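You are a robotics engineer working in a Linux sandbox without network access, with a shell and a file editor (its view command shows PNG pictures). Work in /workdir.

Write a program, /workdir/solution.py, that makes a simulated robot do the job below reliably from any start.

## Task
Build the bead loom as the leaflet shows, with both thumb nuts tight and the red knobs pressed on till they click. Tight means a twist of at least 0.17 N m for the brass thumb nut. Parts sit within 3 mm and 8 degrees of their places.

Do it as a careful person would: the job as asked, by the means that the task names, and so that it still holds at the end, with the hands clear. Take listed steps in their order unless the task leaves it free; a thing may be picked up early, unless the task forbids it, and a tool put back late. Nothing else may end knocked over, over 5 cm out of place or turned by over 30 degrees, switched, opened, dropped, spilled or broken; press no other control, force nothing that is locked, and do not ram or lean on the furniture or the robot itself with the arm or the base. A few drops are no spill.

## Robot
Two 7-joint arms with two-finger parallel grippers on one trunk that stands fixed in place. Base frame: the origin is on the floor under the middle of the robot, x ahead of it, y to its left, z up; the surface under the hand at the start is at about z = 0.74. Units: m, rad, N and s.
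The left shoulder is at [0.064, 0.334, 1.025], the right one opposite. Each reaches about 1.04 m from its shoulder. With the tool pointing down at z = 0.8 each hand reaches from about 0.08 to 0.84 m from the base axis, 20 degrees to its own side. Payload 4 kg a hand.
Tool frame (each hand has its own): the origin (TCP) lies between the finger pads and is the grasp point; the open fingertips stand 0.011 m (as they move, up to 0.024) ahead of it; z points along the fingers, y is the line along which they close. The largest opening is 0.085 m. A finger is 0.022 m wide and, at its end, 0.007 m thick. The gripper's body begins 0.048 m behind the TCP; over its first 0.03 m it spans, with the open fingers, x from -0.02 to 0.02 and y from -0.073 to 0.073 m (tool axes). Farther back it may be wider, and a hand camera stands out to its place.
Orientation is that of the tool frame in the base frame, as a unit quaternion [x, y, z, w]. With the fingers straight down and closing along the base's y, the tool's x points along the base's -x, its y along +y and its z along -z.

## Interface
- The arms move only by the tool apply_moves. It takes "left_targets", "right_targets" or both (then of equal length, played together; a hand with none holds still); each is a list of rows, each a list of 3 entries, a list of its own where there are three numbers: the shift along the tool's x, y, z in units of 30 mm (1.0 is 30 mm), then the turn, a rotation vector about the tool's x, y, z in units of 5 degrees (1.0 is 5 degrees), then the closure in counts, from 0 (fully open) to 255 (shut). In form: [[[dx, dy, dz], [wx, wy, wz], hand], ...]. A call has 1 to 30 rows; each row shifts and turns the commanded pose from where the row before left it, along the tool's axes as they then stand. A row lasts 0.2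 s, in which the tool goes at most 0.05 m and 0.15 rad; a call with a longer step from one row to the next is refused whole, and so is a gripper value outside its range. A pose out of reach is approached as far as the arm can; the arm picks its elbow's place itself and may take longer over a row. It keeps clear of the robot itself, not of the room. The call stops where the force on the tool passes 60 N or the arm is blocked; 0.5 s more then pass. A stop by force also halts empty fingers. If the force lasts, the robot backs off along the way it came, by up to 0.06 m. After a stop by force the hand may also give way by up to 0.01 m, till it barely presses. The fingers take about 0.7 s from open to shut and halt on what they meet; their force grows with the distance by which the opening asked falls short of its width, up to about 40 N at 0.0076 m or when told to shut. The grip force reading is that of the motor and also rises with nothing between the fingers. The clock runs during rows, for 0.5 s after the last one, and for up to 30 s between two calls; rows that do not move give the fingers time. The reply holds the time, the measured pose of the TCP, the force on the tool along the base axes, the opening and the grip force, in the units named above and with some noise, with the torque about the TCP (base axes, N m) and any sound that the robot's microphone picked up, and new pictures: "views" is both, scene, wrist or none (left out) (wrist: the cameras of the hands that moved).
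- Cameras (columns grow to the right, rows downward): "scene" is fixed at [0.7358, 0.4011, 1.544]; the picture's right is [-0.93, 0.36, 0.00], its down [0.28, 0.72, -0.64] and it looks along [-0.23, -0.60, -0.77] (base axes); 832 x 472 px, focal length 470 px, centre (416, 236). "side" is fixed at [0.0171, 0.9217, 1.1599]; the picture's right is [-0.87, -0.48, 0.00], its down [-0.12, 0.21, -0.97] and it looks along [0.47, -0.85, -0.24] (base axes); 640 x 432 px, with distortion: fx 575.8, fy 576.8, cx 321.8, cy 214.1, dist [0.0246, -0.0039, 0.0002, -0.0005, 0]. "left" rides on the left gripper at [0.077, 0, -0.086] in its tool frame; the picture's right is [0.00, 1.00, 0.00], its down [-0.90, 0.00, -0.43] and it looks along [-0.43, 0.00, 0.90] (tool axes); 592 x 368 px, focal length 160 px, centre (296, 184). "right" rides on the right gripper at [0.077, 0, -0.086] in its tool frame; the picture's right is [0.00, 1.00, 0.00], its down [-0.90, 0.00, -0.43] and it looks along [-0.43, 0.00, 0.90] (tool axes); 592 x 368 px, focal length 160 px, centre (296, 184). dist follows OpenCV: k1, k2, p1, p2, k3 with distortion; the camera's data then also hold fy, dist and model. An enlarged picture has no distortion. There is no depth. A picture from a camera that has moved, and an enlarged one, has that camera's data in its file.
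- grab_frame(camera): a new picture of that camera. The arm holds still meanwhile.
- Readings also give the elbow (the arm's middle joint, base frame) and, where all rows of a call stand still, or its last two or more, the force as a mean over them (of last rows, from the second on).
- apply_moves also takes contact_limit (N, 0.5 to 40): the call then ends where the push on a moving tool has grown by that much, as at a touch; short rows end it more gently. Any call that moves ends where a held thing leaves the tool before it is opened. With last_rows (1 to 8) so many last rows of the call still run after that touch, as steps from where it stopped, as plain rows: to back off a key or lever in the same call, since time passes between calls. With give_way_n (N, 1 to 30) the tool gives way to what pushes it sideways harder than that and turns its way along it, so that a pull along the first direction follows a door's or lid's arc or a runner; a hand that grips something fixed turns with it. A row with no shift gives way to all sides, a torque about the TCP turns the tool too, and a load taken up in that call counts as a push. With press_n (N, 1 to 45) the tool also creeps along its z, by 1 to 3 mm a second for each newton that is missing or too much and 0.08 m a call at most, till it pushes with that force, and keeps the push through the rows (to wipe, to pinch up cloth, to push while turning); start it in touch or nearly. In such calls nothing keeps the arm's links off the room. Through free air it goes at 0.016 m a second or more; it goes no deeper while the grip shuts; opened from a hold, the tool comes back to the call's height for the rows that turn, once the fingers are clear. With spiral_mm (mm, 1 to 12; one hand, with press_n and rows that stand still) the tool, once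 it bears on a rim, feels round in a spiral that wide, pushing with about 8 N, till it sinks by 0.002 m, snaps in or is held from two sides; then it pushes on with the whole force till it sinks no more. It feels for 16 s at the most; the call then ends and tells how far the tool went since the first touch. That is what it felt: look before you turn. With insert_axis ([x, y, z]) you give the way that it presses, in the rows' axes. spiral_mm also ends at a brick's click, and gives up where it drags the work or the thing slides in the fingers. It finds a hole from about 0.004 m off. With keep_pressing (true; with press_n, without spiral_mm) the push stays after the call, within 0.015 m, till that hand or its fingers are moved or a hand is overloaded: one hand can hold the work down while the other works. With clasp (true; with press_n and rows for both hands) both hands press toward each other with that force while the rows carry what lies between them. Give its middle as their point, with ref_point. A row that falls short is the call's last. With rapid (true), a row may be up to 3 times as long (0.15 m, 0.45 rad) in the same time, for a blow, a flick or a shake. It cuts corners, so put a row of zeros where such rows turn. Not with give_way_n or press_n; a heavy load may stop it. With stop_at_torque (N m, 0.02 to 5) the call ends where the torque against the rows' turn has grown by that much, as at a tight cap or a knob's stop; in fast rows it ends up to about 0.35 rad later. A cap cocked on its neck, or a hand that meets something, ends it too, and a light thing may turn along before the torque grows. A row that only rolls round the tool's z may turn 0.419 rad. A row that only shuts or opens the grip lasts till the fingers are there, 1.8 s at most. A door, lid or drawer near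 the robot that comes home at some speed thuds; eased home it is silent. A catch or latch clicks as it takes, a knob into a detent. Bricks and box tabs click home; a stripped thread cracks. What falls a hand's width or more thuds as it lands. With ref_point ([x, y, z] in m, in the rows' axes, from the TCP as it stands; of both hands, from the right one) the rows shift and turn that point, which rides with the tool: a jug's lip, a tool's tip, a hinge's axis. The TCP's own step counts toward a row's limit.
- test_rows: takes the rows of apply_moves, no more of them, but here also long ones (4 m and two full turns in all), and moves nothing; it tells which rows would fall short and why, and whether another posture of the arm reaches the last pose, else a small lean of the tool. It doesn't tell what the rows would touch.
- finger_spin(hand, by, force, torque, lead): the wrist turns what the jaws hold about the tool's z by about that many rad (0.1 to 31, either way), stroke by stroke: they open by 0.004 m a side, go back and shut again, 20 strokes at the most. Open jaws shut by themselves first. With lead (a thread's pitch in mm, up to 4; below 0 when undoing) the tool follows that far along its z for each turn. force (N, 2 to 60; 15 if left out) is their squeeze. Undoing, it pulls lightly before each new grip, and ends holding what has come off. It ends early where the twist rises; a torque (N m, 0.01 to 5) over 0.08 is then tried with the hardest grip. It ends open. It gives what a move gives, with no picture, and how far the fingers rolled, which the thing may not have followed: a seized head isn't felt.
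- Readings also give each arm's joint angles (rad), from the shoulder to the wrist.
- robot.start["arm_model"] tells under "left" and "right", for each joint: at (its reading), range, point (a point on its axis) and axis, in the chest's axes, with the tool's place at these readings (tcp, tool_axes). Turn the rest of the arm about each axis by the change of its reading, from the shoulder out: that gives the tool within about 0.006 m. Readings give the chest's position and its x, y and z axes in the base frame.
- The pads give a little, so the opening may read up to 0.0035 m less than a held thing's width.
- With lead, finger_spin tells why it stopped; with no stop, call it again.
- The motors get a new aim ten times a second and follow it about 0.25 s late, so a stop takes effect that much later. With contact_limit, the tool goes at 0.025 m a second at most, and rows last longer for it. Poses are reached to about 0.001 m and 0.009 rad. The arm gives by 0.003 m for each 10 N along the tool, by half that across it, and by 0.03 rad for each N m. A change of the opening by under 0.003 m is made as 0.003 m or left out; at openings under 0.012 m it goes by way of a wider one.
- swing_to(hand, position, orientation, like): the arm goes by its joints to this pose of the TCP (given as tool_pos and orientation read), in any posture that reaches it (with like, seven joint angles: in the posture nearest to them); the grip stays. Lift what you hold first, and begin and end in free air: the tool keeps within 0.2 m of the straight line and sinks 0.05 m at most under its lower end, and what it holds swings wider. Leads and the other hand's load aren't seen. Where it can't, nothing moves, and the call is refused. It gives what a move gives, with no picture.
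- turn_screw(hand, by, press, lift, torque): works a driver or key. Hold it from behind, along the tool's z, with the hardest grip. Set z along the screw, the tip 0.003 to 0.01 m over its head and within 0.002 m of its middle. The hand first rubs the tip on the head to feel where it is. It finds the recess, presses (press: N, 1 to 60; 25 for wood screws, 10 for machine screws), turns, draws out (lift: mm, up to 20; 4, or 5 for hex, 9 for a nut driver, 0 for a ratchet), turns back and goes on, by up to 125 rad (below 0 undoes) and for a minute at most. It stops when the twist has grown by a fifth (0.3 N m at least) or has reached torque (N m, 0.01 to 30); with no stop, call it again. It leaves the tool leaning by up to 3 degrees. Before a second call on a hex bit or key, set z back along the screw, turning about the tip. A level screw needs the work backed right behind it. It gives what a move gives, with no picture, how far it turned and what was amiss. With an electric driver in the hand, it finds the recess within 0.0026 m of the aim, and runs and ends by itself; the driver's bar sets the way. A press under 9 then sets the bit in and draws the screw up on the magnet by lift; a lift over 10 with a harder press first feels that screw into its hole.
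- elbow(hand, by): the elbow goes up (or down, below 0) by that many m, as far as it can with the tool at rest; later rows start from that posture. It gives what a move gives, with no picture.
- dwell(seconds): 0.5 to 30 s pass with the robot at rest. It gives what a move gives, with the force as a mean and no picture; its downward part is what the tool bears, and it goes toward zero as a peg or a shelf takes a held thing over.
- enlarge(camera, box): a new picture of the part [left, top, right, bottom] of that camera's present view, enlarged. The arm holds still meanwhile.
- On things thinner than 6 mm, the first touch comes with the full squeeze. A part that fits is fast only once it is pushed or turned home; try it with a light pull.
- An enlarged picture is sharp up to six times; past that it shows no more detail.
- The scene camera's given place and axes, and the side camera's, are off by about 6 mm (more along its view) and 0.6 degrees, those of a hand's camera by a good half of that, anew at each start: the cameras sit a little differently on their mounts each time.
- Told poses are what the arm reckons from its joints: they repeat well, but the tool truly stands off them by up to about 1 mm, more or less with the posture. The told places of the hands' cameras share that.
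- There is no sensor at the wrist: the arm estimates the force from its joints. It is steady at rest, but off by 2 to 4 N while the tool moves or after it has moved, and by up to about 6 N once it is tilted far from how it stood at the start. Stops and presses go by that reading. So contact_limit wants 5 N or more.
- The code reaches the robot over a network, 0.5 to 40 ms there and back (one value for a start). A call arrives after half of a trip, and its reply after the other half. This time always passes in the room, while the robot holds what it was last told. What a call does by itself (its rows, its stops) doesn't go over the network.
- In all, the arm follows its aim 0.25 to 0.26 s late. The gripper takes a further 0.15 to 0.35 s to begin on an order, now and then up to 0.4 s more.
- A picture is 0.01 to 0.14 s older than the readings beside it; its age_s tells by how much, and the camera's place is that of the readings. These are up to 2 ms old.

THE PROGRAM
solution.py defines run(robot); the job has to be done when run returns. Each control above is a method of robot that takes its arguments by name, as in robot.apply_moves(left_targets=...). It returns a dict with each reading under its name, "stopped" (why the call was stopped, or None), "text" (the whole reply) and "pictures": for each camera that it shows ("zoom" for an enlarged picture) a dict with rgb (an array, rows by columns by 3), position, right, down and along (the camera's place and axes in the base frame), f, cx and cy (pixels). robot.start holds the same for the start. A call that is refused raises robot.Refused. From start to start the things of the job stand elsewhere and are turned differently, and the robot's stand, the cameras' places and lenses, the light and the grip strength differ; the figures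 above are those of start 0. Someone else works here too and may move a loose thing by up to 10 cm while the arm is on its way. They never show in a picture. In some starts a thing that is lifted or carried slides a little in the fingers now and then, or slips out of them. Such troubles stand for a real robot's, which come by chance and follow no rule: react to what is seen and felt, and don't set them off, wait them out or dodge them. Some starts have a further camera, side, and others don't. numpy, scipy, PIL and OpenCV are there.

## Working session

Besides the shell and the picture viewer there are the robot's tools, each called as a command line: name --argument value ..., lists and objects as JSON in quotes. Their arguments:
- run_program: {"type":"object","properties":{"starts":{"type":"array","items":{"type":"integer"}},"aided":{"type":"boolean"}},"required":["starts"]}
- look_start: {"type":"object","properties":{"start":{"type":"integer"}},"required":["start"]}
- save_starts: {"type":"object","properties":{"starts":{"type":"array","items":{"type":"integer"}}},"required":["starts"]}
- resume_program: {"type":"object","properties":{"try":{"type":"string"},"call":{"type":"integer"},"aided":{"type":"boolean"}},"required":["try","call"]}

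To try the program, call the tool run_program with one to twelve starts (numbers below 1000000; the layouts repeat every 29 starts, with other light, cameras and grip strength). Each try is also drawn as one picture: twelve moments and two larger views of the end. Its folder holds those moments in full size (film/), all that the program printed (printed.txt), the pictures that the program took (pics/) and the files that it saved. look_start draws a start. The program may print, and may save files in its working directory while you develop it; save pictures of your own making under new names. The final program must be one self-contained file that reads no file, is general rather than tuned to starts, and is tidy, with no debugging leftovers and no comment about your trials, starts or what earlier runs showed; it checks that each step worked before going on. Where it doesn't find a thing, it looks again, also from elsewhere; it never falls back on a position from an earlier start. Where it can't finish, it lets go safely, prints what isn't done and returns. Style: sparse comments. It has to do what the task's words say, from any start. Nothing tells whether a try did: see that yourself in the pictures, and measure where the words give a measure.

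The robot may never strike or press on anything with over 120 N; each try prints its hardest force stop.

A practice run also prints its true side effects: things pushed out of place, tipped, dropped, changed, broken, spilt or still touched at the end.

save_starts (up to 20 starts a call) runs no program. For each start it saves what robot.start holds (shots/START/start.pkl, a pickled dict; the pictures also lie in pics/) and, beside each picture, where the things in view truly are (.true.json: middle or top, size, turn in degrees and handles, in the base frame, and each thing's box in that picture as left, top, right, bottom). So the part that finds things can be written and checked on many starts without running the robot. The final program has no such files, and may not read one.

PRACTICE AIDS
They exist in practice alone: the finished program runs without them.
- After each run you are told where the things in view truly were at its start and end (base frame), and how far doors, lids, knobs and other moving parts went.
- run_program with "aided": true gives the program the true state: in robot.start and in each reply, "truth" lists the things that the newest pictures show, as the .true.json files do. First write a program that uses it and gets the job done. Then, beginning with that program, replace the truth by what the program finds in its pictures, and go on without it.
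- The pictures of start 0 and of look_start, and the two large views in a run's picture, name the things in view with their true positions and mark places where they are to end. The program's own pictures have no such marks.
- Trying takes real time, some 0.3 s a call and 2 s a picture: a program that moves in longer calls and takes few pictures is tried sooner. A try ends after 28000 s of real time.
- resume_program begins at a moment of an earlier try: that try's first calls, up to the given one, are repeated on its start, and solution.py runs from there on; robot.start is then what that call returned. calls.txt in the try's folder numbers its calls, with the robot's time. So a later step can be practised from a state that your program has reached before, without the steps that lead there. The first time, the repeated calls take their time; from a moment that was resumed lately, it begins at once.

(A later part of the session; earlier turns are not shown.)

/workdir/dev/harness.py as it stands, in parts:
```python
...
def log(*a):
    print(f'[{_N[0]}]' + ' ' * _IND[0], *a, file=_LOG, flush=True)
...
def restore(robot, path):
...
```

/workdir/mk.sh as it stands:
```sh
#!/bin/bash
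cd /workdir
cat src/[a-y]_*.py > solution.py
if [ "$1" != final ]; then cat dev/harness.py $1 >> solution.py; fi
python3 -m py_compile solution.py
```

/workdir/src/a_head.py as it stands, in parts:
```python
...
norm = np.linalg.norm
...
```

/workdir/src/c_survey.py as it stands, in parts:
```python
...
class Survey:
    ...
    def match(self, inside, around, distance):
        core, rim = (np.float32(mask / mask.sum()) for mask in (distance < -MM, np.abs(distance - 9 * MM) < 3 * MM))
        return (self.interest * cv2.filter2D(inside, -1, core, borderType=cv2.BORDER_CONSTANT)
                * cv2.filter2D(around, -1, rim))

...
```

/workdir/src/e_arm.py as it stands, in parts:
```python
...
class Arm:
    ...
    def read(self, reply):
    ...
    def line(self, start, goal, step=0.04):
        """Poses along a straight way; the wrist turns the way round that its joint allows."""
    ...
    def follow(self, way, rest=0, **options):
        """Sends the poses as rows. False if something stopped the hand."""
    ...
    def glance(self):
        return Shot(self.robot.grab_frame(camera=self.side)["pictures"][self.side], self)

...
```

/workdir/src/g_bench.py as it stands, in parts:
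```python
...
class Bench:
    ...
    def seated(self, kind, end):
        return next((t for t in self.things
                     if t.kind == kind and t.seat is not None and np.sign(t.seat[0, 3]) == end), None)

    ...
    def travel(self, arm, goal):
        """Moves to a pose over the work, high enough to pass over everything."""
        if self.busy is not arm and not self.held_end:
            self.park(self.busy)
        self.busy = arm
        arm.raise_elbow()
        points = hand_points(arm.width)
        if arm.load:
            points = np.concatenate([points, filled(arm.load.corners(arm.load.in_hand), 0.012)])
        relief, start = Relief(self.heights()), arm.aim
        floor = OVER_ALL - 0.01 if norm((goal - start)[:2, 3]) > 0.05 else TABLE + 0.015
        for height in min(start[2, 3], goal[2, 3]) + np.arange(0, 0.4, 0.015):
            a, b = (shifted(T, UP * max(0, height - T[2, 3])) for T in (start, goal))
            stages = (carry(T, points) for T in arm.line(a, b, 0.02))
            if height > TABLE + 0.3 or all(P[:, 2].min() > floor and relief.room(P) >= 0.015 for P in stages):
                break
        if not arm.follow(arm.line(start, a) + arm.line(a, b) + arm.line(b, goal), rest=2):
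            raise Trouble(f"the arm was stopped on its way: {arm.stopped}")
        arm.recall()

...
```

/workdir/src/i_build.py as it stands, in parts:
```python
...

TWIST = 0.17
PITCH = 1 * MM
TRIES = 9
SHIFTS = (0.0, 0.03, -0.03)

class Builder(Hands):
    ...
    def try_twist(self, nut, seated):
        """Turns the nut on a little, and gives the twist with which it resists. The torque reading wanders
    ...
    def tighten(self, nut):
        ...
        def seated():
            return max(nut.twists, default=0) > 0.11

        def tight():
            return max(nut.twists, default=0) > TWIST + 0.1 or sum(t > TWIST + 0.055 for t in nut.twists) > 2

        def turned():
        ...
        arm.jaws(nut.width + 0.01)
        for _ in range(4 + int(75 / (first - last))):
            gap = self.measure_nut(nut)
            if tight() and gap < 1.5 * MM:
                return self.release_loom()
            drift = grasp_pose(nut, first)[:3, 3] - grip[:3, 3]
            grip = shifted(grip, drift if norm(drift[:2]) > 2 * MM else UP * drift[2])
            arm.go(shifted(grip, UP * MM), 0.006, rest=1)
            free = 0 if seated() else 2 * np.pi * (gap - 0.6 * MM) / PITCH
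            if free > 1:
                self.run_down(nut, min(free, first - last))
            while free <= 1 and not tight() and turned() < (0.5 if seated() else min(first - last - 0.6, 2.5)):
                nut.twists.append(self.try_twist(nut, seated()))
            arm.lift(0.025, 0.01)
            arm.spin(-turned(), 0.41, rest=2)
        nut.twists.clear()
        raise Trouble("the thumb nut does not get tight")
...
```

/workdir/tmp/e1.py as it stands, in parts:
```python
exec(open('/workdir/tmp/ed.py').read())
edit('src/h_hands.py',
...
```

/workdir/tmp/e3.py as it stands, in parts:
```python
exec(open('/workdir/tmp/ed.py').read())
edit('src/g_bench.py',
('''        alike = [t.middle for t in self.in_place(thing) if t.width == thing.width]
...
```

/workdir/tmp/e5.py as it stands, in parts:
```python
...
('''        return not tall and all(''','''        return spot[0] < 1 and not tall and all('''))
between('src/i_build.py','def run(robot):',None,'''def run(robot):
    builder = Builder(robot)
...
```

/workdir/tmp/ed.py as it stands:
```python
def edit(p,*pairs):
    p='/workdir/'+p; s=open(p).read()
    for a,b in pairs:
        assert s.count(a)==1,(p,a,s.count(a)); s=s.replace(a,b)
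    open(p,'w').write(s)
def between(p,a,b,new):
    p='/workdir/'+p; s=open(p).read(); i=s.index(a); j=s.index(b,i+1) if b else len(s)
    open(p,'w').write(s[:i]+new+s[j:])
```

run_program --starts '[126,127,128,129,130,131,132,133,134,135]'

```text
start 126: the program ran to its end; ended at 1385 s after 906 calls; force stops 0; side effects: none; picture: runs/051_start126/film.png
truly, at the start (base frame, m): bolted loom side middle [0.438, -0.179, 0.801], turned 163.0 degrees; plain loom side middle [0.682, -0.25, 0.746], turned -88.0 degrees; oak spacer tube middle [0.677, 0.085, 0.8], turned -79.0 degrees; spring comb middle [0.62, 0.074, 0.8], turned -79.0 degrees; warp roller middle [0.563, 0.063, 0.812], turned -79.0 degrees; black ratchet disc middle [0.509, -0.016, 0.744], turned 59.0 degrees; oak spacer tube middle [0.589, -0.333, 0.8], turned -84.0 degrees; spring comb middle [0.531, -0.339, 0.8], turned -84.0 degrees; warp roller middle [0.473, -0.345, 0.812], turned -84.0 degrees; black ratchet disc middle [0.593, -0.446, 0.744], turned 163.0 degrees; brass thumb nut middle [0.803, 0.072, 0.745], turned -40.0 degrees; red roller knob middle [0.624, 0.184, 0.75], turned -15.0 degrees; brass thumb nut middle [0.658, -0.423, 0.745], turned -45.0 degrees; red roller knob middle [0.679, -0.549, 0.75], turned 179.0 degrees; silver ribbed spacer middle [0.554, -0.58, 0.748], turned -73.0 degrees; crystal barrel middle [0.554, -0.624, 0.754], turned -77.0 degrees
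truly, at the end (base frame, m): bolted loom side middle [0.445, -0.182, 0.801], turned 159.0 degrees; plain loom side middle [0.444, -0.182, 0.838], turned 159.0 degrees; oak spacer tube middle [0.414, -0.158, 0.792], turned -80.0 degrees; spring comb middle [0.371, -0.169, 0.792], turned -82.0 degrees; warp roller middle [0.345, -0.139, 0.804], turned -150.0 degrees; black ratchet disc middle [0.548, -0.216, 0.848], turned 57.0 degrees; oak spacer tube middle [0.484, -0.185, 0.792], turned -89.0 degrees; spring comb middle [0.509, -0.221, 0.792], turned -114.0 degrees; warp roller middle [0.549, -0.216, 0.804], turned -88.0 degrees; black ratchet disc middle [0.344, -0.139, 0.848], turned -120.0 degrees; brass thumb nut middle [0.414, -0.158, 0.849], turned -68.0 degrees; red roller knob middle [0.345, -0.139, 0.864], turned -13.0 degrees; brass thumb nut middle [0.485, -0.184, 0.849], turned -70.0 degrees; red roller knob middle [0.549, -0.216, 0.864], turned 176.0 degrees; white pot lid middle [0.397, 0.445, 0.745], turned -90.0 degrees; teal cord reel middle [0.487, 0.42, 0.757], turned -90.0 degrees
The loom is built. The nuts took 0.35 and 0.35 N m, and both knobs clicked.
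real 1989 s; ['553:inspect:the thumb nut is not where it was']

start 127: the program ran to its end; ended at 1622 s after 1146 calls; force stops 0; side effects: none; picture: runs/051_start127/film.png
truly, at the start (base frame, m): bolted loom side middle [0.412, -0.168, 0.801], turned -144.0 degrees; plain loom side middle [0.65, -0.203, 0.746], turned -95.0 degrees; oak spacer tube middle [0.583, 0.102, 0.8], turned -61.0 degrees; spring comb middle [0.533, 0.074, 0.8], turned -61.0 degrees; warp roller middle [0.482, 0.046, 0.812], turned -61.0 degrees; black ratchet disc middle [0.766, 0.073, 0.744], turned 83.0 degrees; oak spacer tube middle [0.616, -0.379, 0.8], turned -77.0 degrees; spring comb middle [0.56, -0.393, 0.8], turned -77.0 degrees; warp roller middle [0.503, -0.406, 0.812], turned -77.0 degrees; black ratchet disc middle [0.723, -0.303, 0.744], turned 5.0 degrees; brass thumb nut middle [0.626, -0.021, 0.745], turned 172.0 degrees; red roller knob middle [0.694, 0.024, 0.75], turned 148.0 degrees; brass thumb nut middle [0.572, -0.197, 0.745], turned 82.0 degrees; red roller knob middle [0.71, -0.428, 0.75], turned 14.0 degrees; oak parts rack middle [0.56, -0.393, 0.758], turned -77.0 degrees; teal cord reel middle [0.487, 0.42, 0.757], turned -90.0 degrees
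truly, at the end (base frame, m): bolted loom side middle [0.417, -0.171, 0.801], turned -149.0 degrees; plain loom side middle [0.417, -0.171, 0.838], turned -149.0 degrees; oak spacer tube middle [0.378, -0.181, 0.792], turned -67.0 degrees; spring comb middle [0.488, -0.145, 0.792], turned -79.0 degrees; warp roller middle [0.508, -0.111, 0.804], turned -50.0 degrees; black ratchet disc middle [0.321, -0.223, 0.848], turned 48.0 degrees; oak spacer tube middle [0.443, -0.142, 0.792], turned -82.0 degrees; spring comb middle [0.36, -0.221, 0.792], turned -28.0 degrees; warp roller middle [0.321, -0.223, 0.804], turned -69.0 degrees; black ratchet disc middle [0.508, -0.111, 0.848], turned 8.0 degrees; brass thumb nut middle [0.443, -0.142, 0.849], turned 144.0 degrees; red roller knob middle [0.321, -0.223, 0.864], turned 148.0 degrees; brass thumb nut middle [0.378, -0.18, 0.849], turned 63.0 degrees; red roller knob middle [0.508, -0.111, 0.864], turned 16.0 degrees; white pot lid middle [0.397, 0.445, 0.745], turned -90.0 degrees; teal cord reel middle [0.487, 0.42, 0.757], turned -90.0 degrees
The loom is built. The nuts took 0.26 and 0.43 N m, and both knobs clicked.
real 2766 s; ['241:inspect:the plain side is not where it was', '949:tighten:the thumb nut does not get tight']

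start 128: the program ran to its end; ended at 1309 s after 891 calls; force stops 0; side effects: none; picture: runs/051_start128/film.png
truly, at the start (base frame, m): bolted loom side middle [0.563, -0.227, 0.801], turned -87.0 degrees; plain loom side middle [0.652, -0.211, 0.746], turned 88.0 degrees; oak spacer tube middle [0.657, 0.024, 0.8], turned -95.0 degrees; spring comb middle [0.599, 0.029, 0.8], turned -95.0 degrees; warp roller middle [0.542, 0.034, 0.812], turned -95.0 degrees; black ratchet disc middle [0.423, -0.119, 0.744], turned -50.0 degrees; oak spacer tube middle [0.717, -0.402, 0.8], turned -81.0 degrees; spring comb middle [0.66, -0.411, 0.8], turned -81.0 degrees; warp roller middle [0.602, -0.419, 0.812], turned -81.0 degrees; black ratchet disc middle [0.721, -0.55, 0.744], turned -155.0 degrees; brass thumb nut middle [0.62, 0.105, 0.745], turned 100.0 degrees; red roller knob middle [0.798, 0.071, 0.75], turned -127.0 degrees; brass thumb nut middle [0.606, -0.488, 0.745], turned 58.0 degrees; red roller knob middle [0.443, -0.268, 0.75], turned -163.0 degrees; teal cord reel middle [0.487, 0.37, 0.757], turned -90.0 degrees; short divider middle [0.612, 0.367, 0.76], turned 0.0 degrees
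truly, at the end (base frame, m): bolted loom side middle [0.55, -0.227, 0.801], turned -96.0 degrees; plain loom side middle [0.55, -0.227, 0.838], turned -96.0 degrees; oak spacer tube middle [0.533, -0.264, 0.792], turned -106.0 degrees; spring comb middle [0.556, -0.302, 0.792], turned -151.0 degrees; warp roller middle [0.533, -0.335, 0.804], turned -91.0 degrees; black ratchet disc middle [0.533, -0.335, 0.848], turned -42.0 degrees; oak spacer tube middle [0.542, -0.188, 0.792], turned -92.0 degrees; spring comb middle [0.572, -0.155, 0.792], turned -49.0 degrees; warp roller middle [0.557, -0.118, 0.804], turned -115.0 degrees; black ratchet disc middle [0.557, -0.118, 0.848], turned -165.0 degrees; brass thumb nut middle [0.542, -0.188, 0.849], turned 71.0 degrees; red roller knob middle [0.533, -0.335, 0.864], turned -162.0 degrees; brass thumb nut middle [0.534, -0.263, 0.849], turned 63.0 degrees; red roller knob middle [0.557, -0.118, 0.864], turned -164.0 degrees; gold barrel bead middle [0.554, -0.586, 0.749], turned -110.0 degrees; white pot lid middle [0.397, 0.395, 0.745], turned -90.0 degrees
The loom is built. The nuts took 0.26 and 0.29 N m, and both knobs clicked.
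real 2000 s; []

start 129: the program ran to its end; ended at 1258 s after 850 calls; force stops 0; side effects: none; picture: runs/051_start129/film.png
truly, at the start (base frame, m): bolted loom side middle [0.434, -0.179, 0.801], turned -33.0 degrees; plain loom side middle [0.66, -0.179, 0.746], turned -90.0 degrees; oak spacer tube middle [0.639, 0.06, 0.8], turned -104.0 degrees; spring comb middle [0.583, 0.074, 0.8], turned -104.0 degrees; warp roller middle [0.527, 0.089, 0.812], turned -104.0 degrees; black ratchet disc middle [0.467, -0.043, 0.744], turned -155.0 degrees; oak spacer tube middle [0.699, -0.373, 0.8], turned -95.0 degrees; spring comb middle [0.641, -0.368, 0.8], turned -95.0 degrees; warp roller middle [0.584, -0.362, 0.812], turned -95.0 degrees; black ratchet disc middle [0.546, -0.459, 0.744], turned 110.0 degrees; brass thumb nut middle [0.49, 0.166, 0.745], turned -34.0 degrees; red roller knob middle [0.653, 0.15, 0.75], turned -82.0 degrees; brass thumb nut middle [0.502, -0.38, 0.745], turned -126.0 degrees; red roller knob middle [0.702, -0.43, 0.75], turned -107.0 degrees; oak parts rack middle [0.583, 0.074, 0.758], turned -104.0 degrees; gold barrel bead middle [0.554, -0.536, 0.749], turned -110.0 degrees
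truly, at the end (base frame, m): bolted loom side middle [0.433, -0.182, 0.801], turned -36.0 degrees; plain loom side middle [0.433, -0.182, 0.838], turned -36.0 degrees; oak spacer tube middle [0.457, -0.214, 0.792], turned -106.0 degrees; spring comb middle [0.501, -0.214, 0.792], turned -106.0 degrees; warp roller middle [0.518, -0.25, 0.804], turned 178.0 degrees; black ratchet disc middle [0.342, -0.122, 0.848], turned -151.0 degrees; oak spacer tube middle [0.396, -0.169, 0.792], turned -99.0 degrees; spring comb middle [0.382, -0.127, 0.792], turned -133.0 degrees; warp roller middle [0.342, -0.121, 0.804], turned -96.0 degrees; black ratchet disc middle [0.519, -0.25, 0.848], turned 148.0 degrees; brass thumb nut middle [0.457, -0.214, 0.849], turned -55.0 degrees; red roller knob middle [0.518, -0.25, 0.864], turned -86.0 degrees; brass thumb nut middle [0.395, -0.169, 0.849], turned -150.0 degrees; red roller knob middle [0.342, -0.121, 0.864], turned -49.0 degrees; white pot lid middle [0.397, 0.445, 0.745], turned -90.0 degrees; teal cord reel middle [0.487, 0.42, 0.757], turned -90.0 degrees
The loom is built. The nuts took 0.32 and 0.29 N m, and both knobs clicked.
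real 1997 s; []

start 130: the program ran to its end; ended at 1241 s after 834 calls; force stops 0; side effects: none; picture: runs/051_start130/film.png
truly, at the start (base frame, m): bolted loom side middle [0.622, -0.226, 0.801], turned -81.0 degrees; plain loom side middle [0.715, -0.232, 0.746], turned -90.0 degrees; oak spacer tube middle [0.662, -0.044, 0.8], turned -97.0 degrees; spring comb middle [0.604, -0.038, 0.8], turned -97.0 degrees; warp roller middle [0.547, -0.031, 0.812], turned -97.0 degrees; black ratchet disc middle [0.678, 0.042, 0.744], turned 155.0 degrees; oak spacer tube middle [0.683, -0.476, 0.8], turned -115.0 degrees; spring comb middle [0.63, -0.452, 0.8], turned -115.0 degrees; warp roller middle [0.578, -0.428, 0.812], turned -115.0 degrees; black ratchet disc middle [0.743, -0.599, 0.744], turned -148.0 degrees; brass thumb nut middle [0.717, 0.123, 0.745], turned 94.0 degrees; red roller knob middle [0.746, 0.018, 0.75], turned 159.0 degrees; brass thumb nut middle [0.753, -0.459, 0.745], turned -44.0 degrees; red roller knob middle [0.37, -0.305, 0.75], turned 36.0 degrees; oak parts rack middle [0.604, -0.038, 0.758], turned -97.0 degrees; gold barrel bead middle [0.604, -0.586, 0.749], turned -110.0 degrees
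truly, at the end (base frame, m): bolted loom side middle [0.616, -0.224, 0.801], turned -88.0 degrees; plain loom side middle [0.616, -0.224, 0.838], turned -87.0 degrees; oak spacer tube middle [0.606, -0.262, 0.792], turned -103.0 degrees; spring comb middle [0.633, -0.297, 0.792], turned -134.0 degrees; warp roller middle [0.616, -0.333, 0.804], turned -77.0 degrees; black ratchet disc middle [0.607, -0.115, 0.848], turned 156.0 degrees; oak spacer tube middle [0.602, -0.186, 0.792], turned -120.0 degrees; spring comb middle [0.627, -0.149, 0.792], turned -73.0 degrees; warp roller middle [0.607, -0.115, 0.804], turned -140.0 degrees; black ratchet disc middle [0.616, -0.333, 0.848], turned -178.0 degrees; brass thumb nut middle [0.606, -0.262, 0.849], turned 72.0 degrees; red roller knob middle [0.616, -0.333, 0.864], turned 158.0 degrees; brass thumb nut middle [0.603, -0.186, 0.849], turned -70.0 degrees; red roller knob middle [0.607, -0.115, 0.864], turned 39.0 degrees; white pot lid middle [0.447, 0.395, 0.745], turned -90.0 degrees; gold barrel bead middle [0.604, -0.586, 0.749], turned -110.0 degrees
The loom is built. The nuts took 0.29 and 0.40 N m, and both knobs clicked.
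real 1955 s; []

start 131: the program ran to its end; ended at 1243 s after 823 calls; force stops 0; side effects: none; picture: runs/051_start131/film.png
truly, at the start (base frame, m): bolted loom side middle [0.472, -0.209, 0.801], turned 6.0 degrees; plain loom side middle [0.709, -0.194, 0.746], turned -92.0 degrees; oak spacer tube middle [0.651, 0.042, 0.8], turned -75.0 degrees; spring comb middle [0.595, 0.026, 0.8], turned -75.0 degrees; warp roller middle [0.539, 0.011, 0.812], turned -75.0 degrees; black ratchet disc middle [0.623, 0.109, 0.744], turned 156.0 degrees; oak spacer tube middle [0.713, -0.392, 0.8], turned -91.0 degrees; spring comb middle [0.655, -0.39, 0.8], turned -91.0 degrees; warp roller middle [0.597, -0.389, 0.812], turned -91.0 degrees; black ratchet disc middle [0.62, -0.3, 0.744], turned -39.0 degrees; brass thumb nut middle [0.54, -0.09, 0.745], turned 77.0 degrees; red roller knob middle [0.759, 0.149, 0.75], turned -134.0 degrees; brass thumb nut middle [0.472, -0.283, 0.745], turned 169.0 degrees; red roller knob middle [0.503, -0.388, 0.75], turned -165.0 degrees; crystal barrel middle [0.554, -0.624, 0.754], turned -77.0 degrees; silver ribbed spacer middle [0.554, -0.58, 0.748], turned -73.0 degrees
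truly, at the end (base frame, m): bolted loom side middle [0.473, -0.202, 0.801], turned 4.0 degrees; plain loom side middle [0.472, -0.202, 0.838], turned 4.0 degrees; oak spacer tube middle [0.512, -0.211, 0.792], turned -76.0 degrees; spring comb middle [0.546, -0.182, 0.792], turned -78.0 degrees; warp roller middle [0.582, -0.198, 0.804], turned -107.0 degrees; black ratchet disc middle [0.581, -0.198, 0.848], turned 136.0 degrees; oak spacer tube middle [0.436, -0.216, 0.792], turned -93.0 degrees; spring comb middle [0.398, -0.193, 0.792], turned -90.0 degrees; warp roller middle [0.364, -0.214, 0.804], turned -71.0 degrees; black ratchet disc middle [0.364, -0.214, 0.848], turned -30.0 degrees; brass thumb nut middle [0.436, -0.216, 0.849], turned 59.0 degrees; red roller knob middle [0.582, -0.198, 0.864], turned -83.0 degrees; brass thumb nut middle [0.512, -0.211, 0.849], turned 169.0 degrees; red roller knob middle [0.364, -0.214, 0.864], turned -164.0 degrees; white pot lid middle [0.397, 0.445, 0.745], turned -90.0 degrees; teal cord reel middle [0.487, 0.42, 0.757], turned -90.0 degrees
The loom is built. The nuts took 0.28 and 0.28 N m, and both knobs clicked.
real 1910 s; []

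start 132: the program ran to its end; ended at 1323 s after 912 calls; force stops 0; side effects: none; picture: runs/051_start132/film.png
truly, at the start (base frame, m): bolted loom side middle [0.467, -0.136, 0.801], turned -107.0 degrees; plain loom side middle [0.611, -0.191, 0.746], turned 105.0 degrees; oak spacer tube middle [0.661, 0.054, 0.8], turned -98.0 degrees; spring comb middle [0.604, 0.062, 0.8], turned -98.0 degrees; warp roller middle [0.546, 0.069, 0.812], turned -98.0 degrees; black ratchet disc middle [0.757, 0.123, 0.744], turned 54.0 degrees; oak spacer tube middle [0.685, -0.424, 0.8], turned -106.0 degrees; spring comb middle [0.629, -0.408, 0.8], turned -106.0 degrees; warp roller middle [0.573, -0.392, 0.812], turned -106.0 degrees; black ratchet disc middle [0.726, -0.501, 0.744], turned 3.0 degrees; brass thumb nut middle [0.714, 0.179, 0.745], turned 58.0 degrees; red roller knob middle [0.359, -0.048, 0.75], turned 137.0 degrees; brass thumb nut middle [0.484, -0.339, 0.745], turned -160.0 degrees; red roller knob middle [0.728, -0.266, 0.75], turned -91.0 degrees; oak parts rack middle [0.604, 0.062, 0.758], turned -98.0 degrees; gold barrel bead middle [0.554, -0.536, 0.749], turned -110.0 degrees
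truly, at the end (base frame, m): bolted loom side middle [0.464, -0.136, 0.801], turned -110.0 degrees; plain loom side middle [0.464, -0.136, 0.838], turned -110.0 degrees; oak spacer tube middle [0.44, -0.167, 0.792], turned -100.0 degrees; spring comb middle [0.452, -0.21, 0.792], turned -156.0 degrees; warp roller middle [0.422, -0.236, 0.804], turned -106.0 degrees; black ratchet disc middle [0.423, -0.236, 0.848], turned 60.0 degrees; oak spacer tube middle [0.466, -0.096, 0.792], turned -110.0 degrees; spring comb middle [0.503, -0.071, 0.792], turned -89.0 degrees; warp roller middle [0.497, -0.031, 0.804], turned -25.0 degrees; black ratchet disc middle [0.497, -0.031, 0.848], turned 16.0 degrees; brass thumb nut middle [0.44, -0.167, 0.849], turned 33.0 degrees; red roller knob middle [0.497, -0.031, 0.864], turned 138.0 degrees; brass thumb nut middle [0.466, -0.096, 0.849], turned 145.0 degrees; red roller knob middle [0.422, -0.236, 0.864], turned -92.0 degrees; white pot lid middle [0.397, 0.445, 0.745], turned -90.0 degrees; teal cord reel middle [0.487, 0.42, 0.757], turned -90.0 degrees
The loom is built. The nuts took 0.37 and 0.31 N m, and both knobs clicked.
real 2075 s; []

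start 133: the program ran to its end; ended at 1679 s after 1123 calls; force stops 0; side effects: loom knob1 on the floor; picture: runs/051_start133/film.png
truly, at the start (base frame, m): bolted loom side middle [0.515, -0.164, 0.801], turned -174.0 degrees; plain loom side middle [0.755, -0.164, 0.746], turned -86.0 degrees; oak spacer tube middle [0.617, 0.05, 0.8], turned -108.0 degrees; spring comb middle [0.562, 0.068, 0.8], turned -108.0 degrees; warp roller middle [0.507, 0.086, 0.812], turned -108.0 degrees; black ratchet disc middle [0.814, 0.091, 0.744], turned 3.0 degrees; oak spacer tube middle [0.773, -0.35, 0.8], turned -94.0 degrees; spring comb middle [0.716, -0.346, 0.8], turned -94.0 degrees; warp roller middle [0.658, -0.342, 0.812], turned -94.0 degrees; black ratchet disc middle [0.783, -0.502, 0.744], turned -104.0 degrees; brass thumb nut middle [0.529, -0.074, 0.745], turned -103.0 degrees; red roller knob middle [0.579, 0.149, 0.75], turned -164.0 degrees; brass thumb nut middle [0.47, -0.267, 0.745], turned -115.0 degrees; red roller knob middle [0.47, -0.399, 0.75], turned -99.0 degrees; gold barrel bead middle [0.604, -0.536, 0.749], turned -110.0 degrees; silver ribbed spacer middle [0.604, -0.58, 0.748], turned -73.0 degrees
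truly, at the end (base frame, m): bolted loom side middle [0.519, -0.165, 0.801], turned -177.0 degrees; plain loom side middle [0.518, -0.165, 0.838], turned -177.0 degrees; oak spacer tube middle [0.556, -0.151, 0.792], turned -112.0 degrees; spring comb middle [0.446, -0.184, 0.792], turned -112.0 degrees; warp roller middle [0.41, -0.167, 0.804], turned -163.0 degrees; black ratchet disc middle [0.41, -0.166, 0.848], turned -21.0 degrees; oak spacer tube middle [0.48, -0.156, 0.792], turned -98.0 degrees; spring comb middle [0.593, -0.175, 0.792], turned -105.0 degrees; warp roller middle [0.627, -0.153, 0.804], turned -78.0 degrees; black ratchet disc middle [0.627, -0.153, 0.848], turned -107.0 degrees; brass thumb nut middle [0.556, -0.151, 0.849], turned -121.0 degrees; red roller knob middle [0.579, 0.149, 0.75], turned -164.0 degrees; brass thumb nut middle [0.48, -0.156, 0.849], turned -132.0 degrees; red roller knob middle [0.756, -0.612, 0.013], turned -30.0 degrees; white pot lid middle [0.447, 0.445, 0.745], turned -90.0 degrees; teal cord reel middle [0.537, 0.42, 0.757], turned -90.0 degrees
Stopped: abort. Not done: knob, knob
real 2537 s; ['264:line_up:the plain side slipped out of the fingers', '296:line_up:the plain side slipped out of the fingers', '931:line_up:the knob slipped out of the fingers', '993:find:the knob was not found', '1057:find:the knob was not found', '1120:find:the knob was not found']

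start 134: the program ran to its end; ended at 1371 s after 894 calls; force stops 0; side effects: none; picture: runs/051_start134/film.png
truly, at the start (base frame, m): bolted loom side middle [0.496, -0.16, 0.801], turned 127.0 degrees; plain loom side middle [0.703, -0.158, 0.746], turned -89.0 degrees; oak spacer tube middle [0.73, 0.042, 0.8], turned -89.0 degrees; spring comb middle [0.672, 0.041, 0.8], turned -89.0 degrees; warp roller middle [0.614, 0.04, 0.812], turned -89.0 degrees; black ratchet disc middle [0.857, 0.103, 0.744], turned -65.0 degrees; oak spacer tube middle [0.72, -0.331, 0.8], turned -84.0 degrees; spring comb middle [0.663, -0.337, 0.8], turned -84.0 degrees; warp roller middle [0.605, -0.344, 0.812], turned -84.0 degrees; black ratchet disc middle [0.824, -0.465, 0.744], turned -28.0 degrees; brass thumb nut middle [0.544, 0.127, 0.745], turned -77.0 degrees; red roller knob middle [0.674, 0.127, 0.75], turned -158.0 degrees; brass thumb nut middle [0.751, -0.458, 0.745], turned 132.0 degrees; red roller knob middle [0.425, -0.43, 0.75], turned 39.0 degrees; gold barrel bead middle [0.604, -0.536, 0.749], turned -110.0 degrees; teal cord reel middle [0.537, 0.42, 0.757], turned -90.0 degrees
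truly, at the end (base frame, m): bolted loom side middle [0.493, -0.163, 0.801], turned 125.0 degrees; plain loom side middle [0.493, -0.163, 0.838], turned 125.0 degrees; oak spacer tube middle [0.481, -0.125, 0.792], turned -94.0 degrees; spring comb middle [0.44, -0.11, 0.792], turned -94.0 degrees; warp roller middle [0.436, -0.07, 0.804], turned -42.0 degrees; black ratchet disc middle [0.435, -0.07, 0.848], turned -78.0 degrees; oak spacer tube middle [0.524, -0.187, 0.792], turned -82.0 degrees; spring comb middle [0.523, -0.232, 0.792], turned -14.0 degrees; warp roller middle [0.559, -0.25, 0.804], turned -95.0 degrees; black ratchet disc middle [0.559, -0.25, 0.848], turned 59.0 degrees; brass thumb nut middle [0.525, -0.188, 0.849], turned -105.0 degrees; red roller knob middle [0.436, -0.07, 0.864], turned -158.0 degrees; brass thumb nut middle [0.482, -0.125, 0.849], turned 96.0 degrees; red roller knob middle [0.559, -0.25, 0.864], turned 39.0 degrees; white pot lid middle [0.447, 0.445, 0.745], turned -90.0 degrees; teal cord reel middle [0.537, 0.42, 0.757], turned -90.0 degrees
The loom is built. The nuts took 0.34 and 0.25 N m, and both knobs clicked.
real 2038 s; ['261:pick:the plain side slipped out of the fingers', '328:inspect:the thumb nut is not where it was']

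start 135: the program ran to its end; ended at 1298 s after 840 calls; force stops 0; side effects: none; picture: runs/051_start135/film.png
truly, at the start (base frame, m): bolted loom side middle [0.485, -0.163, 0.801], turned -12.0 degrees; plain loom side middle [0.687, -0.118, 0.746], turned -91.0 degrees; oak spacer tube middle [0.57, 0.0, 0.8], turned -102.0 degrees; spring comb middle [0.514, 0.012, 0.8], turned -102.0 degrees; warp roller middle [0.457, 0.024, 0.812], turned -102.0 degrees; black ratchet disc middle [0.597, 0.102, 0.744], turned -151.0 degrees; oak spacer tube middle [0.569, -0.432, 0.8], turned -100.0 degrees; spring comb middle [0.512, -0.423, 0.8], turned -100.0 degrees; warp roller middle [0.455, -0.413, 0.812], turned -100.0 degrees; black ratchet disc middle [0.834, -0.442, 0.744], turned -61.0 degrees; brass thumb nut middle [0.61, 0.161, 0.745], turned 156.0 degrees; red roller knob middle [0.664, -0.288, 0.75], turned -44.0 degrees; brass thumb nut middle [0.389, -0.253, 0.745], turned -33.0 degrees; red roller knob middle [0.548, -0.29, 0.75], turned 167.0 degrees; oak parts rack middle [0.514, 0.012, 0.758], turned -102.0 degrees; oak parts rack middle [0.512, -0.423, 0.758], turned -100.0 degrees
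truly, at the end (base frame, m): bolted loom side middle [0.495, -0.165, 0.801], turned -14.0 degrees; plain loom side middle [0.496, -0.165, 0.838], turned -14.0 degrees; oak spacer tube middle [0.529, -0.185, 0.792], turned -104.0 degrees; spring comb middle [0.57, -0.169, 0.792], turned -104.0 degrees; warp roller middle [0.6, -0.196, 0.804], turned -170.0 degrees; black ratchet disc middle [0.388, -0.144, 0.848], turned -153.0 degrees; oak spacer tube middle [0.456, -0.167, 0.792], turned -100.0 degrees; spring comb middle [0.426, -0.133, 0.792], turned -112.0 degrees; warp roller middle [0.388, -0.144, 0.804], turned -86.0 degrees; black ratchet disc middle [0.6, -0.195, 0.848], turned 23.0 degrees; brass thumb nut middle [0.529, -0.185, 0.849], turned 137.0 degrees; red roller knob middle [0.388, -0.144, 0.864], turned -45.0 degrees; brass thumb nut middle [0.455, -0.168, 0.849], turned -45.0 degrees; red roller knob middle [0.6, -0.196, 0.864], turned 179.0 degrees; white pot lid middle [0.397, 0.445, 0.745], turned -90.0 degrees; teal cord reel middle [0.487, 0.42, 0.757], turned -90.0 degrees
The loom is built. The nuts took 0.36 and 0.28 N m, and both knobs clicked.
real 2058 s; []
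```

```bash
cd /workdir; python3 tmp/brief.py 051_start127 051_start133 | cut -c1-1500; grep -E "^\[9(1[89]|2[0-9]|3[0-2])\]" runs/051_start133/log.txt | cut -c1-330; cat tmp/slips.py; python3 tmp/slips.py 046 | cut -c1-250 | tail -14;  python3 tmp/slips.py 051 | cut -c1-250 | tail -14
```

```text
051_start127        | 231 plain 0: ! Lost plain side   | 299 nut -1: held tw.19 tw.11 tw.21 tw.09 tw.24 tw.26 tw.22 tw.17 tw.21 tw.23  | 557 nut 1: held tw.14 tw.15 ! Trouble thumb nut does not get tight  | 954 nut 1: held tw.16 tw.19 tw.19 tw.22 tw.17 tw.43    | 1063 knob -1: snap  | 1107 knob 1: snap
051_start133        | 249 plain 0: thud ! Slipped plain side  | 281 plain 0: ! Slipped plain side   | 352 nut -1: held tw.1 tw.16 tw.14 tw.21 tw.27 tw.15 tw.19 tw.15 tw.2 tw.42  | 611 nut 1: held tw.1 tw.33   | 868 disc 1: ferry  | 918 knob -1: thud ! Slipped knob thud ! Trouble knob was not found ! Trouble knob was not found ! Trouble knob was not found
[918]   -> disc[ 410. -167.  849.]
[918] step knob -1
[918]  put_on knob -1
[918]   fetch knob
[918]    pick right knob[ 470. -399.  750.] (2.229,6.109,0,0,0.014,0.025)
[921]     inspect knob[ 470. -399.  750.] 10
[922]      fit knob #309 share 0.87 n 86 [ 470.4 -399.8  740.1] yaw -0.1 ax [0. 0.] d [ 0.11 -0.13 -0.08] [-0.  0. -3.]
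[924]     inspect knob[ 470. -400.  750.] 3
[925]      fit knob #310 share 0.74 n 94 [ 470.5 -400.1  740. ] yaw -0.2 ax [0. 0.] d [ 0.3  -0.09 -0.04] [-0.  0. -0.]
[926]     settle [ 470.5 -400.1  767.6] yaw -10.0 ax [0. 0.] .. 0.0006
[928]      miss [[-0.04, 0.4, -0.02]] rot [-2. -2. -0.] F [ 1.7 -0.4  0. ]
[930]     in_hand [-0.  -0.  27.6] yaw -9.8 ax [-2. -0.] w 0.026
[930]   placing [-109.   -5.  115.] yaw 0.0 ax [0. 0.]
[930]    -> [-109.   -5.  115.] yaw 180.0 ax [0. 0.]
[930]   line_up [-109.   -5.  115.] yaw 180.0 ax [0. 0.]
[931]      > apply_moves {} ['heard: thud', 'stopped in row 8 (right hand): the held thing left the tool; the commanded pose is now the measured one'] t 1429.4 [0.5285, -0.2632, 0.9181] F [0.4, -1.5, 0.3] T [0.3, 0.1, -0.08] w 0.0
[931]    !!! Slipped the knob slipped out of the fingers
[931] take_in the knob slipped out of the fi
[931] get_clear knob
[932]    > apply_moves {} ['heard: thud'] t 1430.1 [0.5286, -0.2631, 0.918] F [-0.5, -0.3, -0.9] T [0.03, -0.11, -0.09] w 0.0
[932] find knob[ 528. -263.  901.] 0
[932]  look_around .. 0.17
import sys,re,glob
for f in sorted(sum((glob.glob(f'/workdir/runs/{p}*/log.txt') for p in sys.argv[1:]),[])):
    picks=[]
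    for l in open(f):
        m=re.match(r'\[(\d+)\] +pick (\w+) (\w+)\[.*\(([^,]+),([^,]+),([^,]+),',l)
        if m: picks.append([m[2][0]*(m[2]=='left')+m[3][:2],float(m[6]),''])
        elif 'held thing left' in l and picks: picks[-1][2]='!r'+(re.search(r'row (\d+)',l) or '  ')[1]+'z'+re.search(r' t \S+ \[\S+ \S+ (\S+)\]',l)[1][2:4]
        elif 'Slipped' in l and picks and not picks[-1][2]: picks[-1][2]='!'
    print(f.split('/')[-2],' '.join(k+('%.1f'%a if abs(a)>.3 else '')+s for k,a,s in picks))
046_start116 sp sp co co ro ro pl nu nu di di kn lkn0.6 kn
046_start117 sp sp co!r2z98 co co co0.8!r2z97 co co0.8 ro ro pl!r4z89 pl nu nu di di kn lkn kn
046_start118 sp sp co co ro ro pl nu nu di di kn kn
046_start119 sp sp co co ro ro pl nu nu di di kn kn
046_start120 sp sp co co ro ro pl nu nu di di0.9 di kn lkn0.5 kn
046_start121 sp sp co co ro ro pl pl nu nu0.4 di di0.8 di kn kn
046_start122 sp sp co co ro ro pl nu!r6z78 nu nu di di kn kn
046_start123 sp sp co co ro ro pl nu lnu0.5 nu di di kn kn
046_start124 sp sp co co ro ro pl!r7z92 pl nu nu di di kn kn
046_start125 sp sp co co ro ro pl
051_start126 sp sp co co ro ro pl nu lnu nu nu di di kn kn
051_start127 sp sp co co ro ro pl pl nu nu di di0.4 kn kn
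051_start128 sp sp co co ro ro pl nu nu di di kn lkn kn
051_start129 sp sp co co ro ro pl nu nu di di kn kn
051_start130 sp sp co co ro ro pl nu nu0.4 di di kn kn
051_start131 sp sp co co ro ro pl nu nu di di kn lkn kn
051_start132 sp sp co co ro ro pl nu nu0.4 di di0.4 kn kn
051_start133 sp sp co co ro ro pl!r13z91 pl!r4z88 pl nu nu di di0.5 di kn!r8z91
051_start134 sp sp co co ro ro pl!r6z78 pl nu nu nu di-0.4 ldi0.4 di kn kn
051_start135 sp sp co co ro ro pl nu nu di di-0.4 kn kn
```

```bash
cd /workdir && awk '/step nut 1/{f=1} f' runs/051_start127/log.txt | awk '/tighten/{f=1} f' | grep -vE "fit plain|measure_loom|try_twist|measure_nut" | sed -E 's/^\[([0-9]+)\] +/\1 /; s/nut\[[^]]*\]//; s/fit nut #[0-9]+ share ([0-9.]+).*/s\1/; s/> apply_moves.*stopped in row ([0-9]+).*/STOP\1/' | cut -c1-70 | awk '{printf "%s; ", $0} /step disc/{exit}' | cut -c1-5000
```

```text
591 tighten ; 591 hold_loom ..; 591 park right; 596 left [0.25, 0.899, -0.11, 1.682, -1.407, 0.941, -0.667] 0.008 [1. ; 596 free_swing ; 596 -> (-1.913,2.787); 601 s0.86; 601 -> 0.005336; 602 run_down  4.7; 612 s0.85; 612 -> 0.004979; 613 run_down  4.7; 623 s0.84; 623 -> 0.00429; 624 run_down  4.7; 634 s0.87; 634 -> 0.003279; 635 run_down  4.7; 645 s0.84; 645 -> 0.002459; 646 run_down  4.7; 656 s0.84; 656 -> 0.002366; 657 run_down  4.7; 667 s0.80; 667 -> 0.0009018; 668 run_down  1.896; 678 s0.91; 678 -> 0.0006017; 683 -> 0.14; 688 s0.86; 688 -> 0.0006719; 692 -> 0; 695 -> 0.01; 698 -> 0.01; 701 -> 0; 704 -> 0.15; 707 -> 0.02; 712 s0.84; 712 -> 0.0003875; 716 -> 0.01; 719 -> 0.01; 722 -> 0.01; 725 -> 0.01; 728 -> 0.02; 731 -> 0; 736 s0.79; 736 -> 0.0005515; 740 -> -0.12; 743 -> 0; 746 -> 0.06; 749 -> -0.01; 752 -> 0.01; 755 -> 0.01; 760 s0.86; 760 -> 0.0001076; 764 -> 0.02; 767 -> -0.01; 770 -> 0.01; 773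 -> 0; 776 -> 0; 779 -> 0.01; 784 s0.82; 784 -> 9.065e-05; 788 -> 0.04; 791 -> 0.01; 794 -> 0.02; 797 -> 0.02; 800 -> 0.02; 803 -> 0.01; 808 s0.87; 808 -> 0.0003224; 812 -> 0; 815 -> 0; 818 -> 0; 821 -> 0.02; 824 -> 0; 827 -> 0.01; 832 s0.86; 832 -> 0.000418; 836 -> 0; 839 -> 0.02; 842 -> -0.02; 845 -> 0.02; 848 -> 0; 851 -> 0; 856 s0.92; 856 -> -6.577e-05; 860 -> 0.01; 863 -> 0.01; 866 -> 0.03; 869 -> 0.01; 872 -> 0.02; 875 -> 0; 880 s0.84; 880 -> -0.0002854; 884 -> 0.01; 887 -> -0.16; 890 -> -0.01; 893 -> 0.02; 896 -> 0.02; 899 -> 0; 904 s0.91; 904 -> -0.0002392; 908 -> 0.01; 911 -> 0.01; 914 -> 0.02; 917 -> 0.01; 920 -> 0.01; 923 -> 0.03; 928 s0.91; 928 -> -0.000299; 932 -> 0; 935 -> 0.03; 938 -> 0; 941 -> 0.01; 944 -> 0.01; 947 -> 0.02; 949 !!! Trouble the thumb nut does not get tight; 949 take_in the thumb nut does not get tig; 949 get_clear nut; 950 release_loom; 950 park right; 954 step nut 1; 954 tighten ; 954 hold_loom ..; 957 left [0.257, 0.899, -0.101, 1.682, -1.412, 0.948, -0.667] 0.0076 [; 957 free_swing ; 957 -> (-1.913,2.787); 963 s0.88; 963 -> -0.0003628; 968 -> 0.02; 970 STOP12; 972 -> 0.16; 977 s0.89; 977 -> -0.0004823; 981 -> 0.19; 984 -> 0.19; 987 -> 0.22; 990 -> 0.17; 993 -> 0.43; 998 s0.88; 998 -> -0.0002416; 998 release_loom; 998 park right; 1002 step disc -1; 
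```

```bash
cd /workdir; cat > tmp/tw.py <<'E'
import re,glob,numpy as np
pre=[]
for f in sorted(glob.glob('runs/04[368]*/log.txt')+glob.glob('runs/05[1-9]*/log.txt')):
    seqs=[];tw=0;stop=''
    for l in open(f):
        m=re.match(r'\[(\d+)\] +(.*)',l)
        if not m: continue
        t=m[2]
        if t.startswith('tighten'): seqs.append([])
        elif t.startswith('try_twist'): tw=1; stop=''
        elif tw and 'stopped in row' in t: stop='*'
        elif tw and t.startswith('->'): tw=0; seqs[-1].append((float(t[3:]),stop,m[1]))
    for s in seqs:
        k=next((i for i,x in enumerate(s) if x[0]>.09),0)
        pre+=[x[0] for x in s[:max(0,k-1)]]
        if len(s)<40 and s: print(f[5:8],f[14:17],s[-1][2],' '.join('%d%s'%(round(100*v),st) for v,st,_ in s[max(0,k-2):]))
pre=np.array(pre); print(len(pre),np.sort(pre)[:10],np.sort(pre)[-10:])
E
python3 tmp/tw.py | grep -v ^043 | cut -c1-100
```

```text
046 116 516 -1 7* 13* 14 26 11 11 21 20 18 27 23
046 116 722 5* 2* 14 18 7 5 23 24 42
046 117 643 2 9 14* 18 29
046 117 829 1 0 17* 19 35
046 118 446 1 2 35*
046 118 629 1* 3 20 26 23 42
046 119 480 0 7 23* 18 16 11 21 31
046 119 670 0 1 21* 25 33
046 120 508 1 7* 10* 30*
046 120 750 1* 0 10 -3* 1* 0* 1 1* 3* 0 3 -2 0* 1* -2 4 2 3* 0* 1 16 1 37
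046 121 486 2* 1 12* 14 11 9 15 18 27 31
046 121 671 0 1* 26* 25 28
046 122 497 1* 1 13* 12 31
046 122 680 1 6* 11* 37*
046 123 478 1 3 15* 17 18 28
046 123 719 4* -3* 23* 20 22 14 5 21 36
046 124 513 2* -4* 20* 20 15 17 18 24 26 38
046 124 699 1 2 21* 29
048 125 530 1 2 13 17 17 30
048 125 827 2 4 13 17 7 18 33
051 126 502 1 2 14 20 18 5 22 24 35
051 126 749 1* 2* 22* 35
051 127 548 3 8* 19* 11 21 -6 6 9 24 26 22 17 7 7 -6 21 23
051 127 993 2 16* 19 19 22 17 43
051 128 489 2 5 14* 19 19 4 8 18 26 25 23
051 128 701 2 8 12* 19 15 9 5 23 27 29
051 129 495 -2 7 21* 15 1 9 26 15 24 21 9 6 3 21 32
051 129 690 0 1 18* 15 17 29
051 130 471 0* 6 11* 17* 25 29
051 130 674 1 3 16* 16 4 6 22 27 40
051 131 461 2 8* 24* 15 7 12 28
051 131 627 2 2 28*
051 132 501 1 8* 37
051 132 740 1 7* 15* 11 7 20 24 31
051 133 602 1 -3* 10* 16* 14 21 27 15 19 15 5 1 20 42
051 133 828 3 10 2* 3 -2 0 1* 5* 3 1 1* -1 -1 0* -1* 4* 1 3* 33*
051 134 505 1 4* 18* 22 34
051 134 701 2 3* 16 25 23 11 23
051 135 488 2 7* 10* 10* 25* 16 25 36
051 135 692 0 1 28*
444 [-0.13 -0.06 -0.05 -0.05 -0.04 -0.04 -0.04 -0.03 -0.03 -0.03] [0.05 0.05 0.05 0.05 0.05 0.06 0.0
```

```bash
cd /workdir && cat > tmp/e6.py <<'E'
exec(open('/workdir/tmp/ed.py').read())
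edit('src/i_build.py',
('''TWIST = 0.17
''','''TWIST = 0.17
# A single reading of the twist can be far off, so the fewer agree, the higher they have to be.
MARGINS = (0.21, 0.07, 0.05)
'''),
('''            return max(nut.twists, default=0) > 0.11
''','''            return max(nut.twists[-5:], default=0) > 0.11
'''),
('''            return max(nut.twists, default=0) > TWIST + 0.1 or sum(t > TWIST + 0.055 for t in nut.twists) > 2
''','''            return any(twist > TWIST + margin for twist, margin in zip(sorted(nut.twists)[::-1], MARGINS))
'''),
('free = 0 if seated() else','free = 0 if nut.twists else'))
edit('src/g_bench.py',
('''        if not arm.follow(arm.line(start, a) + arm.line(a, b) + arm.line(b, goal), rest=2):
''','''        pace = 0.025 if arm.load else 0.04
        if not arm.follow(arm.line(start, a, pace) + arm.line(a, b, pace) + arm.line(b, goal, pace), rest=2):
'''))
E
python3 tmp/e6.py
cat > dev/n.py <<'E'
import glob
_CASES = [('046_start120', 750, 1), ('051_start132', 501, -1)]
def main(robot):
    def load(c):
        f = [f for f in sorted(glob.glob(f'/workdir/runs/{c[0]}/state_*_put_on.pkl')) if int(f.split('state_')[1][:4]) < c[1]][-1]
        return restore(robot, f), c[2]
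    b, end = min(map(load, _CASES), key=lambda o: norm(o[0].seated('nut', o[1]).middle - robot.start['right_tool_pos']))
    arm, nut = b.right, b.seated('nut', end)
    arm.read(robot.start); arm.aim = arm.pose
    def yaw():
        arm.glance(); robot.grab_frame(camera='scene')
        T = sum(robot.truths[-2:], [])
        n = min((t for t in T if 'nut' in t['name']), key=lambda t: norm(nut.middle - t['centre']))
        return int(n['yaw'] - next(t for t in T if 'plain' in t['name'])['yaw'])
    out = [yaw()]
    for i in range(8):
        out += [round(float(b.try_twist(nut, True)), 2), yaw()]
    print(*out)
E
./mk.sh dev/n.py
```

```text
(no output)
```

resume_program --try "046_start120" --call 750 --aided true

```text
start 120: the program ran to its end; ended at 1190 s after 42 calls; force stops 0; side effects: loom roller0 is still touched; picture: runs/052_start120/film.png
truly, at the start (base frame, m): bolted loom side middle [0.495, -0.281, 0.801], turned 80.0 degrees; plain loom side middle [0.731, -0.224, 0.746], turned -88.0 degrees; oak spacer tube middle [0.683, -0.006, 0.8], turned -98.0 degrees; spring comb middle [0.626, 0.001, 0.8], turned -98.0 degrees; warp roller middle [0.568, 0.009, 0.812], turned -98.0 degrees; black ratchet disc middle [0.6, 0.097, 0.744], turned 51.0 degrees; oak spacer tube middle [0.67, -0.46, 0.8], turned -87.0 degrees; spring comb middle [0.612, -0.463, 0.8], turned -87.0 degrees; warp roller middle [0.554, -0.466, 0.812], turned -87.0 degrees; black ratchet disc middle [0.91, -0.476, 0.744], turned -115.0 degrees; brass thumb nut middle [0.746, -0.018, 0.745], turned 148.0 degrees; red roller knob middle [0.878, 0.107, 0.75], turned 119.0 degrees; brass thumb nut middle [0.611, -0.285, 0.745], turned -164.0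 degrees; red roller knob middle [0.766, -0.397, 0.75], turned 174.0 degrees; oak parts rack middle [0.626, 0.001, 0.758], turned -98.0 degrees; oak parts rack middle [0.612, -0.463, 0.758], turned -87.0 degrees
truly, at the end (base frame, m): bolted loom side middle [0.486, -0.278, 0.801], turned 75.0 degrees; plain loom side middle [0.486, -0.278, 0.838], turned 75.0 degrees; oak spacer tube middle [0.508, -0.244, 0.792], turned -105.0 degrees; spring comb middle [0.492, -0.202, 0.792], turned -158.0 degrees; warp roller middle [0.519, -0.174, 0.804], turned -90.0 degrees; black ratchet disc middle [0.6, 0.097, 0.744], turned 51.0 degrees; oak spacer tube middle [0.488, -0.317, 0.792], turned -91.0 degrees; spring comb middle [0.453, -0.345, 0.792], turned -59.0 degrees; warp roller middle [0.463, -0.384, 0.804], turned -135.0 degrees; black ratchet disc middle [0.91, -0.476, 0.744], turned -115.0 degrees; brass thumb nut middle [0.508, -0.244, 0.849], turned 120.0 degrees; red roller knob middle [0.878, 0.107, 0.75], turned 119.0 degrees; brass thumb nut middle [0.488, -0.317, 0.849], turned 172.0 degrees; red roller knob middle [0.766, -0.397, 0.75], turned 174.0 degrees; oak parts rack middle [0.626, 0.002, 0.758], turned -97.0 degrees; oak parts rack middle [0.612, -0.463, 0.758], turned -87.0 degrees
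52 0.19 49 0.31 49 0.2 49 0.21 49 0.09 49 0.5 48 0.34 46 0.36 45
real 1688 s; []
```

resume_program --try "051_start132" --call 501 --aided true

```text
start 132: the program ran to its end; ended at 772 s after 42 calls; force stops 0; side effects: loom roller1 is still touched; picture: runs/053_start132/film.png
truly, at the start (base frame, m): bolted loom side middle [0.467, -0.136, 0.801], turned -107.0 degrees; plain loom side middle [0.611, -0.191, 0.746], turned 105.0 degrees; oak spacer tube middle [0.661, 0.054, 0.8], turned -98.0 degrees; spring comb middle [0.604, 0.062, 0.8], turned -98.0 degrees; warp roller middle [0.546, 0.069, 0.812], turned -98.0 degrees; black ratchet disc middle [0.757, 0.123, 0.744], turned 54.0 degrees; oak spacer tube middle [0.685, -0.424, 0.8], turned -106.0 degrees; spring comb middle [0.629, -0.408, 0.8], turned -106.0 degrees; warp roller middle [0.573, -0.392, 0.812], turned -106.0 degrees; black ratchet disc middle [0.726, -0.501, 0.744], turned 3.0 degrees; brass thumb nut middle [0.714, 0.179, 0.745], turned 58.0 degrees; red roller knob middle [0.359, -0.048, 0.75], turned 137.0 degrees; brass thumb nut middle [0.484, -0.339, 0.745], turned -160.0 degrees; red roller knob middle [0.728, -0.266, 0.75], turned -91.0 degrees; oak parts rack middle [0.604, 0.062, 0.758], turned -98.0 degrees; gold barrel bead middle [0.554, -0.536, 0.749], turned -110.0 degrees
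truly, at the end (base frame, m): bolted loom side middle [0.465, -0.139, 0.801], turned -110.0 degrees; plain loom side middle [0.465, -0.139, 0.838], turned -110.0 degrees; oak spacer tube middle [0.44, -0.17, 0.792], turned -100.0 degrees; spring comb middle [0.453, -0.213, 0.792], turned -156.0 degrees; warp roller middle [0.423, -0.24, 0.804], turned -106.0 degrees; black ratchet disc middle [0.757, 0.123, 0.744], turned 54.0 degrees; oak spacer tube middle [0.466, -0.099, 0.792], turned -109.0 degrees; spring comb middle [0.503, -0.074, 0.792], turned -89.0 degrees; warp roller middle [0.496, -0.034, 0.804], turned -20.0 degrees; black ratchet disc middle [0.726, -0.501, 0.744], turned 3.0 degrees; brass thumb nut middle [0.714, 0.179, 0.745], turned 58.0 degrees; red roller knob middle [0.359, -0.048, 0.75], turned 137.0 degrees; brass thumb nut middle [0.466, -0.099, 0.849], turned 144.0 degrees; red roller knob middle [0.728, -0.266, 0.75], turned -91.0 degrees; oak parts rack middle [0.604, 0.062, 0.758], turned -98.0 degrees; white pot lid middle [0.397, 0.285, 0.745], turned -90.0 degrees
255 0.16 255 0.15 255 0.17 255 0.02 255 0.13 255 0.21 254 0.13 254 0.17 254
real 1030 s; []
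```

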